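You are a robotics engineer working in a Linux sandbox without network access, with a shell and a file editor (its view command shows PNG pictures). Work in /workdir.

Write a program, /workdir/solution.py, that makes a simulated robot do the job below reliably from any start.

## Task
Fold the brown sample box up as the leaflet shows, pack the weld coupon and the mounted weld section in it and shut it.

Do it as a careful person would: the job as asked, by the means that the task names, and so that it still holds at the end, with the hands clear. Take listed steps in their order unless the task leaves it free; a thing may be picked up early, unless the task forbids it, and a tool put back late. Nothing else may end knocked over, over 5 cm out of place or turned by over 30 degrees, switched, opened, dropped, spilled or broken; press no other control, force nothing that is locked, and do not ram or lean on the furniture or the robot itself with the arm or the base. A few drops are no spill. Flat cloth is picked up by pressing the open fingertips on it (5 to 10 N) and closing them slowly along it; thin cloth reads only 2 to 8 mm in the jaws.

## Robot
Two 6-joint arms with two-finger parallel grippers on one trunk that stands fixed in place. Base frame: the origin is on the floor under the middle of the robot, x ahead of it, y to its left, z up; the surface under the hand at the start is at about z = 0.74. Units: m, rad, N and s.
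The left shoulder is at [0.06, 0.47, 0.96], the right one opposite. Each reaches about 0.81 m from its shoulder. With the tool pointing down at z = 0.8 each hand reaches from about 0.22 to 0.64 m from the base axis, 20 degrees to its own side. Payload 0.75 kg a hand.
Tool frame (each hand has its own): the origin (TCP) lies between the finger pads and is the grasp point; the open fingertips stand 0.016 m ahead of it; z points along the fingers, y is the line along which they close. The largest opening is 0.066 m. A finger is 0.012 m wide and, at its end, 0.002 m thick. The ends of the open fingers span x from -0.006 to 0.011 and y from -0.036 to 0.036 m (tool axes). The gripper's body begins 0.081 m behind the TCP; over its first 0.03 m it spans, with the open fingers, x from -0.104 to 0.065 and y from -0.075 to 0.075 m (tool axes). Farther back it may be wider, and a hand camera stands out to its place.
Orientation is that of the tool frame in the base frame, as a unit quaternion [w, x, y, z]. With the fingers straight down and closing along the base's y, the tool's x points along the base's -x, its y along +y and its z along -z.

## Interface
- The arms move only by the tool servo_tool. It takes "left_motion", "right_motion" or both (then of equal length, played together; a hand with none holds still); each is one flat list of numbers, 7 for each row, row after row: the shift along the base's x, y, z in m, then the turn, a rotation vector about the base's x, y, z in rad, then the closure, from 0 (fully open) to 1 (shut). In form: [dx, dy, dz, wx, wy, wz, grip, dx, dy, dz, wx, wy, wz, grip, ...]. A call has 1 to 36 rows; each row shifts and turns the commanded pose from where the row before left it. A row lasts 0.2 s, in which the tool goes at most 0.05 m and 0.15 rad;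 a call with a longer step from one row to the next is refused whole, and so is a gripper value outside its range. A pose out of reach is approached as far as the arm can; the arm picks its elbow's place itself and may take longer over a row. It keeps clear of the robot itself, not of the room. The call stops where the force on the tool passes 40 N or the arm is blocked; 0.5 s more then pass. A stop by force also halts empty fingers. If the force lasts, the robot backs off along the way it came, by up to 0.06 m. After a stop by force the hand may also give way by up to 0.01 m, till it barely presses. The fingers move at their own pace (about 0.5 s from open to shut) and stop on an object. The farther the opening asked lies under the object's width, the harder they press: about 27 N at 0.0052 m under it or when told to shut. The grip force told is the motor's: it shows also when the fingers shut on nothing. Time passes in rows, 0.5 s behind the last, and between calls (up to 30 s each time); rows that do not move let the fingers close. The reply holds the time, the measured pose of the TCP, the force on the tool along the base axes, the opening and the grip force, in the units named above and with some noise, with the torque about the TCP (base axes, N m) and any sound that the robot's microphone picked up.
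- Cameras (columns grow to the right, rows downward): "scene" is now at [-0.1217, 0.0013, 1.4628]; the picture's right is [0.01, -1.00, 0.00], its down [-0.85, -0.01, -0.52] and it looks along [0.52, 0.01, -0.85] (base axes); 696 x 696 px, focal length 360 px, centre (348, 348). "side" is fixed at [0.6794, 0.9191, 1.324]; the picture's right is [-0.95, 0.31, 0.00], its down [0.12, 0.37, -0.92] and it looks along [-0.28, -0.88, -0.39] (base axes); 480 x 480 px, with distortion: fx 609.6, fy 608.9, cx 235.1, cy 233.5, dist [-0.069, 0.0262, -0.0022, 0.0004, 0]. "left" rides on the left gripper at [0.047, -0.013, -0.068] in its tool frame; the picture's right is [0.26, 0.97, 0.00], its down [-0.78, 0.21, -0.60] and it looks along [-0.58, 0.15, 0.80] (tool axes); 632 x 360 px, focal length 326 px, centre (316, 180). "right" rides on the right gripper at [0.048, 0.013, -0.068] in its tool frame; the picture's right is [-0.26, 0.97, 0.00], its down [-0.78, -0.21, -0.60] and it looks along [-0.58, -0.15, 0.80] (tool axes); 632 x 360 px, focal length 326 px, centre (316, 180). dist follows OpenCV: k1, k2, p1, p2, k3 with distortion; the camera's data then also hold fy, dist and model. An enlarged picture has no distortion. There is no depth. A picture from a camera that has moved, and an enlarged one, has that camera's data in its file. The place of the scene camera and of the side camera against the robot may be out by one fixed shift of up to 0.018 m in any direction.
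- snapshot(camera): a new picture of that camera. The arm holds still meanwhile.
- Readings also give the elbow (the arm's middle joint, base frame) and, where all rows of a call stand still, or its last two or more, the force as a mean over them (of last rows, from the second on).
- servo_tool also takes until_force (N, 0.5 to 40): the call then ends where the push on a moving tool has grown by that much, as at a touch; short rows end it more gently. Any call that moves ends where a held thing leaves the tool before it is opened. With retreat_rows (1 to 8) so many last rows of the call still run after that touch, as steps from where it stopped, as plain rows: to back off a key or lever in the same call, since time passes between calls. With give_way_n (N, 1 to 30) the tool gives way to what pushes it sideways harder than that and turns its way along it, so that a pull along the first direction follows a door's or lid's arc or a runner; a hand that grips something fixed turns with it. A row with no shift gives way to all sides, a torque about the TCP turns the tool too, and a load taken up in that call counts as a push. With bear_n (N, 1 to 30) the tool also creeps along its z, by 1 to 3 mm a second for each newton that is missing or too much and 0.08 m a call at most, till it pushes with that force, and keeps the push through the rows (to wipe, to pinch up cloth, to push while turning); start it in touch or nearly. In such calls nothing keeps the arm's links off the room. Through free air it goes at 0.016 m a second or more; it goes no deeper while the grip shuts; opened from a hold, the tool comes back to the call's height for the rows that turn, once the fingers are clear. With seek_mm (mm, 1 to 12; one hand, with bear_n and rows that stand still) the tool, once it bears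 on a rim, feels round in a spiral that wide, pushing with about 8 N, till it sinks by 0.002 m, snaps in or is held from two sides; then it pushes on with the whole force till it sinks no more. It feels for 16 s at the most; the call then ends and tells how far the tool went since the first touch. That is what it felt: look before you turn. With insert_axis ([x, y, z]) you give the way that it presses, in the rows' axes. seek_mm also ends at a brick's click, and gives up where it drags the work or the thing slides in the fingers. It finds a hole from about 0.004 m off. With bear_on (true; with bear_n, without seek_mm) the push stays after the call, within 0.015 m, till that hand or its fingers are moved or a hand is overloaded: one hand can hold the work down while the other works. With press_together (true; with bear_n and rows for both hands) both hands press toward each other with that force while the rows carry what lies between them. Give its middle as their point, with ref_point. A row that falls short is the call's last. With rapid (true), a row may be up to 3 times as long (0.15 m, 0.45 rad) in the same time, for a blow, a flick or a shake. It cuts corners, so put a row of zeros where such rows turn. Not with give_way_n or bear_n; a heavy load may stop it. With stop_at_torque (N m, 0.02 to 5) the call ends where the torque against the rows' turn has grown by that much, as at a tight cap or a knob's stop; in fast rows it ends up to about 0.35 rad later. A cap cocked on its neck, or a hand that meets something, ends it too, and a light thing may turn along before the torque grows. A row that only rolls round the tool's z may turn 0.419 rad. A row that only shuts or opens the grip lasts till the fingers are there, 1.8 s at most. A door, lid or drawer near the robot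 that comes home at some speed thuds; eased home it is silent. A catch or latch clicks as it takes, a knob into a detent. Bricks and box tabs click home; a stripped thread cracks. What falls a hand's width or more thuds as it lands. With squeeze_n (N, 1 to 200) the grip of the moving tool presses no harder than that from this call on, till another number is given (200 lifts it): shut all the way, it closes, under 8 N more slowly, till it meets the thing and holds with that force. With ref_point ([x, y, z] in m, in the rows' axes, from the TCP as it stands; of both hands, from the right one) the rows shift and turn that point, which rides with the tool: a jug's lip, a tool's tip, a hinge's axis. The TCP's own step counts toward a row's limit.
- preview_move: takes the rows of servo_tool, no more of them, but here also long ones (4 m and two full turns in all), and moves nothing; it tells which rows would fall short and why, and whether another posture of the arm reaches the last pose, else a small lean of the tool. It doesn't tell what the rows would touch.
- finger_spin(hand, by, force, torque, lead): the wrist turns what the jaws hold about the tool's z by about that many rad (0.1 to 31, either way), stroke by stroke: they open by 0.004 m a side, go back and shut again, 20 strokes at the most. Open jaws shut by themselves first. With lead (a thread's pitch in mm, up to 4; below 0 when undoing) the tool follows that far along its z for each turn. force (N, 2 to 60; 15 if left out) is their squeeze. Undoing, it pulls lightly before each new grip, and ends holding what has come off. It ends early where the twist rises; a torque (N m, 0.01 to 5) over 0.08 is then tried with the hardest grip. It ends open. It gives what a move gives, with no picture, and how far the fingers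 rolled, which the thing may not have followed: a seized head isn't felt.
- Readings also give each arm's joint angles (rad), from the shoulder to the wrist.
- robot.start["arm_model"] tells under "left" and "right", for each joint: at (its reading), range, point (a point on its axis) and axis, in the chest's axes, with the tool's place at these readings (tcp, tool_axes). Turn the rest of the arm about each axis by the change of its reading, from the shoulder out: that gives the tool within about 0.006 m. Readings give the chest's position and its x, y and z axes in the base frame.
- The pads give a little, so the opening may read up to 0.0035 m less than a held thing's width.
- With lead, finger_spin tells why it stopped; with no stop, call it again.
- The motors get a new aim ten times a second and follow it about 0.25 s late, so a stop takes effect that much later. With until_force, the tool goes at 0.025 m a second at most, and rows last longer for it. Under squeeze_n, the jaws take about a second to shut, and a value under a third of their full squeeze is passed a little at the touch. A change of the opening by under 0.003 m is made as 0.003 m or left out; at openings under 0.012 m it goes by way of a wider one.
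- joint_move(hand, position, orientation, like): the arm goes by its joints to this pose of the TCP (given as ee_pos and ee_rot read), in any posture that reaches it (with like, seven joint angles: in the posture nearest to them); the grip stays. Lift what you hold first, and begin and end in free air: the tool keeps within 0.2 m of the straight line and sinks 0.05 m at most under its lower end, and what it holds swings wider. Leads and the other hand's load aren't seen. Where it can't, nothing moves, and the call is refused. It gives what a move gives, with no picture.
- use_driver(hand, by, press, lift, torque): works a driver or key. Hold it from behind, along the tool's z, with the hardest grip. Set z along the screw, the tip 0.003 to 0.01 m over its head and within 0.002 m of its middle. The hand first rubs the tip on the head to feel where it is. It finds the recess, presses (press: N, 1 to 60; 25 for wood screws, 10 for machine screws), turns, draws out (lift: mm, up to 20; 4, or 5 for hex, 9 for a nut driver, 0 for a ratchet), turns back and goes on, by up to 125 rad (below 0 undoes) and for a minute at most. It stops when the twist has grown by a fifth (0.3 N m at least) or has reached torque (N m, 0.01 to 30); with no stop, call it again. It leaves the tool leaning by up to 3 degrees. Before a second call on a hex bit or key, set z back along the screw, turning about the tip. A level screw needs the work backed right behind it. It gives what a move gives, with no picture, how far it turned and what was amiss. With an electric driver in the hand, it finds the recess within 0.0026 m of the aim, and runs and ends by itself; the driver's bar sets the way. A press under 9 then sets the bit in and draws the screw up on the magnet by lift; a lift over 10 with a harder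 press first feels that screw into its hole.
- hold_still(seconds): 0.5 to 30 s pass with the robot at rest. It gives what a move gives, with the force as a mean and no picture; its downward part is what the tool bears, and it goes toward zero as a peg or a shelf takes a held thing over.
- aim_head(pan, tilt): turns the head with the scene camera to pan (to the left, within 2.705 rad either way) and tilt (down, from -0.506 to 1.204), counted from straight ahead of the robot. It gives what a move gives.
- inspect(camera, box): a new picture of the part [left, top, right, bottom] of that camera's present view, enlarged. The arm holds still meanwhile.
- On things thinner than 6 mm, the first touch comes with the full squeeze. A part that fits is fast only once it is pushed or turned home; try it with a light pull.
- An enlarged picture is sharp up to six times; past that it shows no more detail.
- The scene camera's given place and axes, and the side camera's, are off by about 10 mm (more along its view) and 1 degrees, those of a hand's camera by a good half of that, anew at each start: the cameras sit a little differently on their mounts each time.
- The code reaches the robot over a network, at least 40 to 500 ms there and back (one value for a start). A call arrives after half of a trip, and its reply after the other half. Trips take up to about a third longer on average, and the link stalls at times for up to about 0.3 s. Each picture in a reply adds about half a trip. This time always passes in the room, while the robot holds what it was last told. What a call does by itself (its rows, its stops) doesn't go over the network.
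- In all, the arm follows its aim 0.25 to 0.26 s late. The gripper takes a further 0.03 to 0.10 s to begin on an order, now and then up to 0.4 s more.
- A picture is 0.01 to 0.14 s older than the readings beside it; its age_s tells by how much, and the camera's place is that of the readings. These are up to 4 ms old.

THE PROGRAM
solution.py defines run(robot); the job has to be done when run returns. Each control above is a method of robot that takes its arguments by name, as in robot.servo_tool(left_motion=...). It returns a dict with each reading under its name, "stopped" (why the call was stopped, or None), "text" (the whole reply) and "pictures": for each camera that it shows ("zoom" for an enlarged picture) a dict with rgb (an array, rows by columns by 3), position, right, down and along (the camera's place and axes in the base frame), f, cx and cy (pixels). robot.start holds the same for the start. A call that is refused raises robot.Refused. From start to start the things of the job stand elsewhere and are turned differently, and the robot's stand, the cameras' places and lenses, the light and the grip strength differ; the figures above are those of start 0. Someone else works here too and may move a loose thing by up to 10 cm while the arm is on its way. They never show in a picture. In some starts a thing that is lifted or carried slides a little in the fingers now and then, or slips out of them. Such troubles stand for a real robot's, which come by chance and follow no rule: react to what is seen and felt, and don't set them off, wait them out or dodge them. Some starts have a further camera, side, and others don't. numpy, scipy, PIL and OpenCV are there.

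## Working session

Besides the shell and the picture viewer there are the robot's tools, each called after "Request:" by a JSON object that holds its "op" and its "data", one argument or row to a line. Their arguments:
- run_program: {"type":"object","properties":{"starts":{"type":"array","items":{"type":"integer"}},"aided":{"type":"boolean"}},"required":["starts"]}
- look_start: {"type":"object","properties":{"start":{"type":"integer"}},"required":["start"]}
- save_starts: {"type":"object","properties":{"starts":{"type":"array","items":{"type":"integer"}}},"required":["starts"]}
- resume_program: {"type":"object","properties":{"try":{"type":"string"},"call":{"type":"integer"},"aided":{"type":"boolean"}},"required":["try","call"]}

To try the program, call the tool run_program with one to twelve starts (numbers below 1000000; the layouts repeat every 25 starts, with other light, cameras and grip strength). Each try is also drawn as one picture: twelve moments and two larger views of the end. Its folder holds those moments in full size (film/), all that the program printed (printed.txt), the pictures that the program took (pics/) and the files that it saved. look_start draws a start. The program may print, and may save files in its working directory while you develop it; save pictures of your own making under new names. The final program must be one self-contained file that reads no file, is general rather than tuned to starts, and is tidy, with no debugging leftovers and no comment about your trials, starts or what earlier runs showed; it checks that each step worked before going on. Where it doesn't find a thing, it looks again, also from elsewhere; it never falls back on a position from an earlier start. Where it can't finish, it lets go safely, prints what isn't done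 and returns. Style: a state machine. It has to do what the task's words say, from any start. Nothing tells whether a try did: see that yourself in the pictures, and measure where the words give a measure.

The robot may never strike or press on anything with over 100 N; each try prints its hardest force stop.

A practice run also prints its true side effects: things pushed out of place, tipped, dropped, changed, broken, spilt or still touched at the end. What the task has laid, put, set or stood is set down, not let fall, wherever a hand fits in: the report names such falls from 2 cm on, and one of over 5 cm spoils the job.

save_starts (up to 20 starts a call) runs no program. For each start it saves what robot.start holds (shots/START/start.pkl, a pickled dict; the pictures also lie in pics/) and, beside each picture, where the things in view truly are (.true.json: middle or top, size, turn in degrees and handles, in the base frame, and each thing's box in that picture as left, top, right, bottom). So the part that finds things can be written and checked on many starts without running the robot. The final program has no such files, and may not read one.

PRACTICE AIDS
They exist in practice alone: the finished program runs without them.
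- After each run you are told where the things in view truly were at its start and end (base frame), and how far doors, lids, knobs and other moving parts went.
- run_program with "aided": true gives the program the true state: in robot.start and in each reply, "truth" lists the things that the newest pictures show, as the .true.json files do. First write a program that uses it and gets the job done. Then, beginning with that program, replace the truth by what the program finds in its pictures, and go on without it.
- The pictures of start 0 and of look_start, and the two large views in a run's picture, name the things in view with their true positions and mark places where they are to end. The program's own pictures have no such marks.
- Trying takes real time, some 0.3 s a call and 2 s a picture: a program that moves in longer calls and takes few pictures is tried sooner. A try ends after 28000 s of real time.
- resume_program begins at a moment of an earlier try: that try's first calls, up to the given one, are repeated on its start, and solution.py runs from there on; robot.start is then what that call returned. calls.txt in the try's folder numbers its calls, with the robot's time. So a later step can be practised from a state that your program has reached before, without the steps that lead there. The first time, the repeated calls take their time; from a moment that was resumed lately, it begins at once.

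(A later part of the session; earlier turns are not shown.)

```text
truly, parts that move: brown sample box left back ear turns from 90 (shut) to 0 (open) degrees: 0 at the start, -72.5 to 151.6 on the way, 89.4 at the end; brown sample box back wall turns from 90 (shut) to 0 (open) degrees: -0 at the start, -2.5 to 90.5 on the way, 87.5 at the end; brown sample box left side turns from 90 (shut) to 0 (open) degrees: 0 at the start, 0 to 159.1 on the way, 90.2 at the end; brown sample box left lid wing turns from 90 (shut) to 0 (open) degrees: 0 at the start, 0 to 163.1 on the way, 93.5 at the end; brown sample box lid turns from 90 (shut) to 0 (open) degrees: 0 at the start, -0.1 to 94.6 on the way, 94.6 at the end; brown sample box left front ear turns from 90 (shut) to 0 (open) degrees: -0 at the start, -72.5 to 153.3 on the way, 89.6 at the end; brown sample box right back ear turns from 90 (shut) to 0 (open) degrees: 0 at the start, -70.1 to 142.8 on the way, 89.4 at the end; brown sample box front wall turns from 90 (shut) to 0 (open) degrees: -0 at the start, -0 to 90.6 on the way, 89.4 at the end
done: the box is folded, packed and shut

start 215: the program ran to its end; ended at 1439 s after 706 calls; force stops 0; side effects: none; picture: runs/067_start215/film.png
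truly, at the start (base frame, m): brown sample box middle [0.339, -0.08, 0.741], turned -36.0 degrees; weld coupon middle [0.518, 0.421, 0.749], turned 169.0 degrees; brown sample box inside top [0.34, -0.078, 0.743], turned -36.0 degrees; mounted weld section middle [0.35, 0.33, 0.749], turned 161.0 degrees; brown sample box back wall middle [0.401, 0.006, 0.741], turned to -0.0 degrees (shut 90.0, open 0.0); brown sample box left back ear middle [0.307, 0.073, 0.741], turned to 0.0 degrees (shut 90.0, open 0.0); brown sample box left side middle [0.245, -0.012, 0.741], turned to 0.0 degrees (shut 90.0, open 0.0); brown sample box right back ear middle [0.494, -0.062, 0.741], turned to 0.0 degrees (shut 90.0, open 0.0); brown sample box right side middle [0.432, -0.148, 0.741], turned to 0.0 degrees (shut 90.0, open 0.0); brown sample box lid middle [0.46, 0.087, 0.741], turned to 0.0 degrees (shut 90.0, open 0.0); brown sample box front wall middle [0.276, -0.165, 0.741], turned to -0.0 degrees (shut 90.0, open 0.0); brown sample box left lid wing middle [0.376, 0.152, 0.741], turned to 0.0 degrees (shut 90.0, open 0.0); brown sample box left front ear middle [0.182, -0.099, 0.741], turned to -0.0 degrees (shut 90.0, open 0.0); brown sample box wall top middle [0.26, -0.187, 0.741], turned to -0.0 degrees (shut 90.0, open 0.0); brown sample box right lid wing middle [0.547, 0.028, 0.741], turned to 0.0 degrees (shut 90.0, open 0.0); brown sample box right front ear middle [0.369, -0.234, 0.741], turned to -0.0 degrees (shut 90.0, open 0.0)
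truly, at the end (base frame, m): brown sample box middle [0.441, 0.027, 0.741], turned 15.0 degrees; weld coupon middle [0.457, 0.068, 0.752], turned 14.0 degrees; brown sample box inside top [0.441, 0.029, 0.743], turned 15.0 degrees; mounted weld section middle [0.401, -0.006, 0.752], turned -5.0 degrees; brown sample box left back ear middle [0.359, 0.087, 0.766], turned to 89.4 degrees (shut 90.0, open 0.0); brown sample box back wall middle [0.42, 0.107, 0.766], turned to 87.5 degrees (shut 90.0, open 0.0)
truly, parts that move: brown sample box back wall turns from 90 (shut) to 0 (open) degrees: -0 at the start, -2.5 to 90.5 on the way, 87.5 at the end; brown sample box left back ear turns from 90 (shut) to 0 (open) degrees: 0 at the start, -59.8 to 146.5 on the way, 89.4 at the end; brown sample box left side turns from 90 (shut) to 0 (open) degrees: 0 at the start, 0 to 155.1 on the way, 89.8 at the end; brown sample box right back ear turns from 90 (shut) to 0 (open) degrees: 0 at the start, -74.2 to 146.6 on the way, 89.4 at the end; brown sample box right side turns from 90 (shut) to 0 (open) degrees: 0 at the start, 0 to 159.5 on the way, 89.8 at the end; brown sample box lid turns from 90 (shut) to 0 (open) degrees: 0 at the start, 0 to 93.7 on the way, 93.6 at the end; brown sample box front wall turns from 90 (shut) to 0 (open) degrees: -0 at the start, -0 to 90.6 on the way, 89.4 at the end; brown sample box left lid wing turns from 90 (shut) to 0 (open) degrees: 0 at the start, 0 to 168.9 on the way, 97.1 at the end
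done: the box is folded, packed and shut

start 217: the program ran to its end; ended at 1767 s after 768 calls; force stops 0; side effects: none; picture: runs/067_start217/film.png
truly, at the start (base frame, m): brown sample box middle [0.345, -0.15, 0.741], turned 157.0 degrees; weld coupon middle [0.627, 0.124, 0.749], turned 97.0 degrees; brown sample box inside top [0.345, -0.152, 0.743], turned 157.0 degrees; mounted weld section middle [0.623, -0.09, 0.749], turned -149.0 degrees; brown sample box left back ear middle [0.411, -0.291, 0.741], turned to 0.0 degrees (shut 90.0, open 0.0); brown sample box back wall middle [0.305, -0.248, 0.741], turned to -0.0 degrees (shut 90.0, open 0.0); brown sample box left lid wing middle [0.362, -0.384, 0.741], turned to 0.0 degrees (shut 90.0, open 0.0); brown sample box left side middle [0.452, -0.194, 0.741], turned to 0.0 degrees (shut 90.0, open 0.0); brown sample box lid middle [0.266, -0.34, 0.741], turned to 0.0 degrees (shut 90.0, open 0.0); sample box leaflet middle [0.65, -0.361, 0.873], turned -114.0 degrees; brown sample box right back ear middle [0.198, -0.203, 0.741], turned to 0.0 degrees (shut 90.0, open 0.0); brown sample box lid flap middle [0.229, -0.429, 0.741], turned to 0.0 degrees (shut 90.0, open 0.0); brown sample box right lid wing middle [0.167, -0.303, 0.741], turned to 0.0 degrees (shut 90.0, open 0.0); brown sample box left front ear middle [0.493, -0.095, 0.741], turned to -0.0 degrees (shut 90.0, open 0.0); brown sample box right side middle [0.238, -0.106, 0.741], turned to 0.0 degrees (shut 90.0, open 0.0); brown sample box front wall middle [0.386, -0.052, 0.741], turned to -0.0 degrees (shut 90.0, open 0.0)
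truly, at the end (base frame, m): brown sample box middle [0.389, -0.093, 0.741], turned 9.0 degrees; weld coupon middle [0.418, -0.083, 0.752], turned 129.0 degrees; brown sample box inside top [0.389, -0.091, 0.743], turned 9.0 degrees; mounted weld section middle [0.347, -0.068, 0.752], turned 173.0 degrees; brown sample box left front ear middle [0.339, -0.18, 0.766], turned to 89.6 degrees (shut 90.0, open 0.0); brown sample box wall top middle [0.401, -0.17, 0.789], turned to 94.9 degrees (shut 90.0, open 0.0); brown sample box front wall middle [0.401, -0.174, 0.766], turned to 89.4 degrees (shut 90.0, open 0.0); brown sample box inner wall middle [0.4, -0.167, 0.765], turned to 84.3 degrees (shut 90.0, open 0.0); brown sample box lid flap middle [0.4, -0.162, 0.764], turned to 84.9 degrees (shut 90.0, open 0.0); brown sample box left side middle [0.299, -0.106, 0.766], turned to 89.8 degrees (shut 90.0, open 0.0); brown sample box left lid wing middle [0.303, -0.101, 0.768], turned to 92.1 degrees (shut 90.0, open 0.0); brown sample box right front ear middle [0.462, -0.161, 0.766], turned to 89.6 degrees (shut 90.0, open 0.0); sample box leaflet middle [0.65, -0.361, 0.873], turned -114.0 degrees; brown sample box lid middle [0.388, -0.086, 0.786], turned to 94.7 degrees (shut 90.0, open 0.0)
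truly, parts that move: brown sample box left back ear turns from 90 (shut) to 0 (open) degrees: 0 at the start, -25.7 to 146.5 on the way, 89.4 at the end; brown sample box back wall turns from 90 (shut) to 0 (open) degrees: -0 at the start, -2.6 to 90.5 on the way, 87.6 at the end; brown sample box left lid wing turns from 90 (shut) to 0 (open) degrees: 0 at the start, 0 to 163.6 on the way, 92.1 at the end; brown sample box left side turns from 90 (shut) to 0 (open) degrees: 0 at the start, 0 to 145.4 on the way, 89.8 at the end; brown sample box lid turns from 90 (shut) to 0 (open) degrees: 0 at the start, 0 to 94.7 on the way, 94.7 at the end; brown sample box right back ear turns from 90 (shut) to 0 (open) degrees: 0 at the start, -62.1 to 144.3 on the way, 89.4 at the end; brown sample box lid flap turns from 90 (shut) to 0 (open) degrees: 0 at the start, 0 to 127.5 on the way, 84.9 at the end; brown sample box right lid wing turns from 90 (shut) to 0 (open) degrees: 0 at the start, 0 to 172 on the way, 99.2 at the end
done: the box is folded, packed and shut

start 220: the program ran to its end; ended at 1890 s after 909 calls; force stops 0; side effects: none; picture: runs/067_start220/film.png
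truly, at the start (base frame, m): brown sample box middle [0.378, -0.14, 0.741], turned 128.0 degrees; weld coupon middle [0.557, 0.194, 0.749], turned 22.0 degrees; brown sample box inside top [0.377, -0.141, 0.743], turned 128.0 degrees; mounted weld section middle [0.592, 0.088, 0.749], turned 29.0 degrees; brown sample box back wall middle [0.295, -0.205, 0.741], turned to -0.0 degrees (shut 90.0, open 0.0); brown sample box right back ear middle [0.224, -0.113, 0.741], turned to 0.0 degrees (shut 90.0, open 0.0); brown sample box right front ear middle [0.391, 0.018, 0.741], turned to -0.0 degrees (shut 90.0, open 0.0); brown sample box right side middle [0.307, -0.048, 0.741], turned to 0.0 degrees (shut 90.0, open 0.0); brown sample box lid middle [0.215, -0.267, 0.741], turned to 0.0 degrees (shut 90.0, open 0.0); brown sample box left back ear middle [0.366, -0.295, 0.741], turned to 0.0 degrees (shut 90.0, open 0.0); brown sample box left side middle [0.449, -0.231, 0.741], turned to 0.0 degrees (shut 90.0, open 0.0); brown sample box right lid wing middle [0.148, -0.185, 0.741], turned to 0.0 degrees (shut 90.0, open 0.0); brown sample box front wall middle [0.461, -0.075, 0.741], turned to -0.0 degrees (shut 90.0, open 0.0); brown sample box left lid wing middle [0.278, -0.352, 0.741], turned to 0.0 degrees (shut 90.0, open 0.0); brown sample box wall top middle [0.483, -0.058, 0.741], turned to -0.0 degrees (shut 90.0, open 0.0); brown sample box left front ear middle [0.534, -0.165, 0.741], turned to -0.0 degrees (shut 90.0, open 0.0)
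truly, at the end (base frame, m): brown sample box middle [0.361, -0.005, 0.741], turned 177.0 degrees; weld coupon middle [0.332, -0.021, 0.752], turned -123.0 degrees; brown sample box inside top [0.361, -0.007, 0.743], turned 177.0 degrees; mounted weld section middle [0.403, -0.042, 0.752], turned -7.0 degrees; brown sample box wall top middle [0.365, 0.073, 0.789], turned to 93.3 degrees (shut 90.0, open 0.0); brown sample box right back ear middle [0.293, -0.08, 0.766], turned to 89.4 degrees (shut 90.0, open 0.0); brown sample box right front ear middle [0.303, 0.076, 0.766], turned to 89.6 degrees (shut 90.0, open 0.0); brown sample box back wall middle [0.357, -0.088, 0.766], turned to 87.5 degrees (shut 90.0, open 0.0); brown sample box front wall middle [0.365, 0.077, 0.766], turned to 89.4 degrees (shut 90.0, open 0.0); brown sample box inner wall middle [0.365, 0.07, 0.765], turned to 85.8 degrees (shut 90.0, open 0.0)
truly, parts that move: brown sample box back wall turns from 90 (shut) to 0 (open) degrees: -0 at the start, -2.5 to 90.5 on the way, 87.5 at the end; brown sample box right back ear turns from 90 (shut) to 0 (open) degrees: 0 at the start, -56 to 145.1 on the way, 89.4 at the end; brown sample box right front ear turns from 90 (shut) to 0 (open) degrees: -0 at the start, -56 to 153.9 on the way, 89.6 at the end; brown sample box right side turns from 90 (shut) to 0 (open) degrees: 0 at the start, 0 to 154 on the way, 89.5 at the end; brown sample box lid turns from 90 (shut) to 0 (open) degrees: 0 at the start, -0.1 to 94 on the way, 94 at the end; brown sample box left back ear turns from 90 (shut) to 0 (open) degrees: 0 at the start, -74 to 147.4 on the way, 89.4 at the end; brown sample box left side turns from 90 (shut) to 0 (open) degrees: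 0 at the start, 0 to 159.6 on the way, 89.8 at the end; brown sample box right lid wing turns from 90 (shut) to 0 (open) degrees: 0 at the start, 0 to 163.7 on the way, 97.6 at the end
weld coupon: stopped in row 16 (left hand): the held thing left the tool; the commanded pose is now the measured one
done: the box is folded, packed and shut

start 221: the program ran to its end; ended at 1666 s after 773 calls; force stops 0; side effects: none; picture: runs/067_start221/film.png
truly, at the start (base frame, m): brown sample box middle [0.373, -0.007, 0.741], turned -156.0 degrees; weld coupon middle [0.309, 0.227, 0.749], turned 5.0 degrees; brown sample box inside top [0.373, -0.009, 0.743], turned -156.0 degrees; mounted weld section middle [0.432, 0.24, 0.749], turned 84.0 degrees; brown sample box right side middle [0.267, -0.054, 0.741], turned to 0.0 degrees (shut 90.0, open 0.0); brown sample box back wall middle [0.415, -0.104, 0.741], turned to -0.0 degrees (shut 90.0, open 0.0); brown sample box right back ear middle [0.31, -0.15, 0.741], turned to 0.0 degrees (shut 90.0, open 0.0); brown sample box front wall middle [0.33, 0.09, 0.741], turned to -0.0 degrees (shut 90.0, open 0.0); brown sample box left side middle [0.478, 0.04, 0.741], turned to 0.0 degrees (shut 90.0, open 0.0); brown sample box right front ear middle [0.223, 0.044, 0.741], turned to -0.0 degrees (shut 90.0, open 0.0); brown sample box wall top middle [0.319, 0.115, 0.741], turned to -0.0 degrees (shut 90.0, open 0.0); brown sample box left back ear middle [0.521, -0.057, 0.741], turned to 0.0 degrees (shut 90.0, open 0.0); brown sample box inner wall middle [0.308, 0.139, 0.741], turned to 0.0 degrees (shut 90.0, open 0.0); brown sample box lid middle [0.456, -0.196, 0.741], turned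 to 0.0 degrees (shut 90.0, open 0.0); brown sample box left front ear middle [0.435, 0.138, 0.741], turned to -0.0 degrees (shut 90.0, open 0.0); brown sample box right lid wing middle [0.361, -0.241, 0.741], turned to 0.0 degrees (shut 90.0, open 0.0)
truly, at the end (base frame, m): brown sample box middle [0.42, 0.022, 0.741], turned -166.0 degrees; weld coupon middle [0.449, 0.016, 0.752], turned 75.0 degrees; brown sample box inside top [0.42, 0.02, 0.743], turned -166.0 degrees; mounted weld section middle [0.382, -0.024, 0.752], turned -54.0 degrees; brown sample box wall top middle [0.401, 0.098, 0.789], turned to 91.7 degrees (shut 90.0, open 0.0); brown sample box right front ear middle [0.34, 0.083, 0.766], turned to 89.6 degrees (shut 90.0, open 0.0); brown sample box front wall middle [0.4, 0.101, 0.766], turned to 89.4 degrees (shut 90.0, open 0.0); brown sample box inner wall middle [0.402, 0.095, 0.766], turned to 87.4 degrees (shut 90.0, open 0.0); brown sample box lid flap middle [0.403, 0.09, 0.768], turned to 86.4 degrees (shut 90.0, open 0.0); brown sample box left front ear middle [0.462, 0.113, 0.766], turned to 89.6 degrees (shut 90.0, open 0.0)
truly, parts that move: brown sample box right side turns from 90 (shut) to 0 (open) degrees: 0 at the start, 0 to 158 on the way, 89.5 at the end; brown sample box back wall turns from 90 (shut) to 0 (open) degrees: -0 at the start, -2.5 to 90.5 on the way, 87.4 at the end; brown sample box right back ear turns from 90 (shut) to 0 (open) degrees: 0 at the start, -69 to 142.7 on the way, 89.4 at the end; brown sample box front wall turns from 90 (shut) to 0 (open) degrees: -0 at the start, -0 to 90.6 on the way, 89.4 at the end; brown sample box left side turns from 90 (shut) to 0 (open) degrees: 0 at the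 start, 0 to 160.2 on the way, 89.2 at the end; brown sample box right front ear turns from 90 (shut) to 0 (open) degrees: -0 at the start, -69 to 154.8 on the way, 89.6 at the end; brown sample box wall top turns from 90 (shut) to 0 (open) degrees: -0 at the start, -0.1 to 98.6 on the way, 91.7 at the end; brown sample box left back ear turns from 90 (shut) to 0 (open) degrees: 0 at the start, -76.1 to 141 on the way, 89.4 at the end
done: the box is folded, packed and shut

start 223: the program ran to its end; ended at 1717 s after 726 calls; force stops 0; side effects: none; picture: runs/067_start223/film.png
truly, at the start (base frame, m): brown sample box middle [0.353, -0.002, 0.741], turned -166.0 degrees; weld coupon middle [0.408, 0.263, 0.749], turned -159.0 degrees; brown sample box inside top [0.354, -0.003, 0.743], turned -166.0 degrees; mounted weld section middle [0.501, 0.241, 0.749], turned -51.0 degrees; brown sample box back wall middle [0.379, -0.104, 0.741], turned to -0.0 degrees (shut 90.0, open 0.0); brown sample box right side middle [0.241, -0.03, 0.741], turned to 0.0 degrees (shut 90.0, open 0.0); brown sample box right back ear middle [0.267, -0.132, 0.741], turned to 0.0 degrees (shut 90.0, open 0.0); brown sample box left side middle [0.465, 0.027, 0.741], turned to 0.0 degrees (shut 90.0, open 0.0); brown sample box left back ear middle [0.491, -0.075, 0.741], turned to 0.0 degrees (shut 90.0, open 0.0); brown sample box front wall middle [0.327, 0.101, 0.741], turned to -0.0 degrees (shut 90.0, open 0.0); brown sample box lid middle [0.404, -0.202, 0.741], turned to 0.0 degrees (shut 90.0, open 0.0); brown sample box inner wall middle [0.314, 0.153, 0.741], turned to 0.0 degrees (shut 90.0, open 0.0); brown sample box wall top middle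 [0.32, 0.127, 0.741], turned to -0.0 degrees (shut 90.0, open 0.0); brown sample box right front ear middle [0.215, 0.074, 0.741], turned to -0.0 degrees (shut 90.0, open 0.0); brown sample box right lid wing middle [0.303, -0.231, 0.741], turned to 0.0 degrees (shut 90.0, open 0.0); brown sample box left front ear middle [0.439, 0.131, 0.741], turned to -0.0 degrees (shut 90.0, open 0.0)
truly, at the end (base frame, m): brown sample box middle [0.453, 0.002, 0.741], turned 14.0 degrees; weld coupon middle [0.471, 0.044, 0.752], turned 15.0 degrees; brown sample box inside top [0.452, 0.004, 0.743], turned 14.0 degrees; mounted weld section middle [0.401, 0.021, 0.752], turned -127.0 degrees; brown sample box left front ear middle [0.411, -0.089, 0.766], turned to 89.6 degrees (shut 90.0, open 0.0)
truly, parts that move: brown sample box back wall turns from 90 (shut) to 0 (open) degrees: -0 at the start, -2.5 to 90.5 on the way, 87.5 at the end; brown sample box right side turns from 90 (shut) to 0 (open) degrees: 0 at the start, 0 to 155.3 on the way, 89.8 at the end; brown sample box right back ear turns from 90 (shut) to 0 (open) degrees: 0 at the start, -60.5 to 144.2 on the way, 89.4 at the end; brown sample box left side turns from 90 (shut) to 0 (open) degrees: 0 at the start, 0 to 159.4 on the way, 89.8 at the end; brown sample box left back ear turns from 90 (shut) to 0 (open) degrees: 0 at the start, -73.6 to 147.4 on the way, 89.4 at the end; brown sample box front wall turns from 90 (shut) to 0 (open) degrees: -0 at the start, -0 to 90.8 on the way, 89.4 at the end; brown sample box lid turns from 90 (shut) to 0 (open) degrees: 0 at the start, 0 to 94 on the way, 94 at the end; brown sample box inner wall turns from 90 (shut) to 0 (open) degrees: 0 at the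 start, 0 to 108.2 on the way, 84.4 at the end
done: the box is folded, packed and shut

start 224: the program ran to its end; ended at 1603 s after 760 calls; force stops 0; side effects: none; picture: runs/067_start224/film.png
truly, at the start (base frame, m): brown sample box middle [0.464, -0.066, 0.741], turned 174.0 degrees; weld coupon middle [0.471, 0.224, 0.749], turned -7.0 degrees; brown sample box inside top [0.464, -0.068, 0.743], turned 174.0 degrees; mounted weld section middle [0.361, 0.294, 0.749], turned 101.0 degrees; brown sample box right side middle [0.349, -0.055, 0.741], turned to 0.0 degrees (shut 90.0, open 0.0); brown sample box right back ear middle [0.339, -0.159, 0.741], turned to 0.0 degrees (shut 90.0, open 0.0); brown sample box inner wall middle [0.48, 0.093, 0.741], turned to 0.0 degrees (shut 90.0, open 0.0); brown sample box right front ear middle [0.36, 0.052, 0.741], turned to -0.0 degrees (shut 90.0, open 0.0); brown sample box wall top middle [0.478, 0.066, 0.741], turned to -0.0 degrees (shut 90.0, open 0.0); brown sample box right lid wing middle [0.339, -0.264, 0.741], turned to 0.0 degrees (shut 90.0, open 0.0); brown sample box front wall middle [0.475, 0.039, 0.741], turned to -0.0 degrees (shut 90.0, open 0.0); brown sample box back wall middle [0.454, -0.172, 0.741], turned to -0.0 degrees (shut 90.0, open 0.0); brown sample box lid middle [0.444, -0.272, 0.741], turned to 0.0 degrees (shut 90.0, open 0.0); brown sample box left front ear middle [0.59, 0.029, 0.741], turned to -0.0 degrees (shut 90.0, open 0.0); brown sample box left side middle [0.58, -0.078, 0.741], turned to 0.0 degrees (shut 90.0, open 0.0); brown sample box left back ear middle [0.569, -0.182, 0.741], turned to 0.0 degrees (shut 90.0, open 0.0)
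truly, at the end (base frame, m): brown sample box middle [0.456, 0.088, 0.741], turned 160.0 degrees; weld coupon middle [0.417, 0.065, 0.752], turned -20.0 degrees; brown sample box inside top [0.455, 0.086, 0.743], turned 160.0 degrees; mounted weld section middle [0.484, 0.044, 0.752], turned -99.0 degrees; brown sample box right front ear middle [0.424, 0.183, 0.766], turned to 89.6 degrees (shut 90.0, open 0.0); brown sample box wall top middle [0.483, 0.162, 0.789], turned to 94.7 degrees (shut 90.0, open 0.0); brown sample box right side middle [0.37, 0.119, 0.766], turned to 89.8 degrees (shut 90.0, open 0.0); brown sample box right lid wing middle [0.373, 0.113, 0.768], turned to 91.0 degrees (shut 90.0, open 0.0); brown sample box front wall middle [0.484, 0.165, 0.766], turned to 89.4 degrees (shut 90.0, open 0.0); brown sample box inner wall middle [0.481, 0.158, 0.765], turned to 84.4 degrees (shut 90.0, open 0.0); brown sample box lid flap middle [0.48, 0.154, 0.763], turned to 84.8 degrees (shut 90.0, open 0.0)
truly, parts that move: brown sample box right side turns from 90 (shut) to 0 (open) degrees: 0 at the start, 0 to 151.9 on the way, 89.8 at the end; brown sample box right back ear turns from 90 (shut) to 0 (open) degrees: 0 at the start, -48.8 to 145.9 on the way, 89.4 at the end; brown sample box inner wall turns from 90 (shut) to 0 (open) degrees: 0 at the start, 0 to 109.6 on the way, 84.4 at the end; brown sample box right front ear turns from 90 (shut) to 0 (open) degrees: -0 at the start, -48.9 to 153.7 on the way, 89.6 at the end; brown sample box wall top turns from 90 (shut) to 0 (open) degrees: -0 at the start, -0.1 to 97.8 on the way, 94.7 at the end; brown sample box right lid wing turns from 90 (shut) to 0 (open) degrees: 0 at the start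, 0 to 164.5 on the way, 91 at the end; brown sample box front wall turns from 90 (shut) to 0 (open) degrees: -0 at the start, -0 to 90.6 on the way, 89.4 at the end; brown sample box back wall turns from 90 (shut) to 0 (open) degrees: -0 at the start, -2.5 to 90.5 on the way, 87.5 at the end
done: the box is folded, packed and shut
```

```bash
cd /workdir; ls; ls runs | tail -15; md5sum solution.py backup7/final_a.py; wc -l dev/[a-j]_*.py
```

```text
__pycache__
backup
backup2
backup3
backup4
backup5
backup6
backup7
dev
pics
runs
shots
solution.py
start0
066_start169
066_start170
066_start172
067_start200
067_start203
067_start206
067_start209
067_start211
067_start214
067_start215
067_start217
067_start220
067_start221
067_start223
067_start224
eb0b5d296b9e1478bb0bbd7f37a04bd6  solution.py
eb0b5d296b9e1478bb0bbd7f37a04bd6  backup7/final_a.py
   366 dev/a_geo.py
   193 dev/b_arm.py
   291 dev/c_plan.py
   742 dev/d_ops.py
   145 dev/e_see.py
   199 dev/f_room.py
   135 dev/g_cal.py
   131 dev/h_box.py
   166 dev/i_eyes.py
   248 dev/j_main.py
  2616 total
```

```bash
cd /workdir/runs; ls 067_start200 067_start211; cat 067_start200/printed.txt; echo ------; cat 067_start211/printed.txt
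```

```text
067_start200:
calls.txt
film
film.png
pics
printed.txt
solution.py

067_start211:
calls.txt
film
film.png
pics
printed.txt
solution.py
move the box: stopped in row 17 (left hand): the force on the tool passed its limit at 40 N (the readings are from after the stop); the commanded pose is now the measured one
right back ear: stopped in row 18 (left hand): the arm was blocked; the commanded pose is now the measured one
right back ear: stopped in row 13 (left hand): the arm was blocked; the commanded pose is now the measured one
right back ear: stopped in row 13 (left hand): the arm was blocked; the commanded pose is now the measured one
right back ear: stopped in row 13 (left hand): the arm was blocked; the commanded pose is now the measured one
right back ear: stopped in row 13 (left hand): the arm was blocked; the commanded pose is now the measured one
right back ear: stopped in row 12 (left hand): the arm was blocked; the commanded pose is now the measured one
right back ear: stopped in row 12 (left hand): the arm was blocked; the commanded pose is now the measured one
right back ear: stopped in row 13 (left hand): the arm was blocked; the commanded pose is now the measured one
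cannot go on: 'right back ear' has been tried 8 times
not done: fold the right back ear, fold the left back ear, fold the back wall, fold the right wing, fold the left wing, fold the flap, pack the mounted weld section, pack the weld coupon, shut the box
------
look: the box is not to be made out
look: the box is not to be made out
look: the box is not to be made out
look: the box is not to be made out
look: the box is not to be made out
look: the box is not to be made out
look: the box is not to be made out
look: the box is not to be made out
look: the box is not to be made out
look: the box is not to be made out
look: the box is not to be made out
look: the box is not to be made out
look: the box is not to be made out
cannot go on: 'recover' has been tried 12 times
not done: fold the right wing, pack the mounted weld section, pack the weld coupon, shut the box
```

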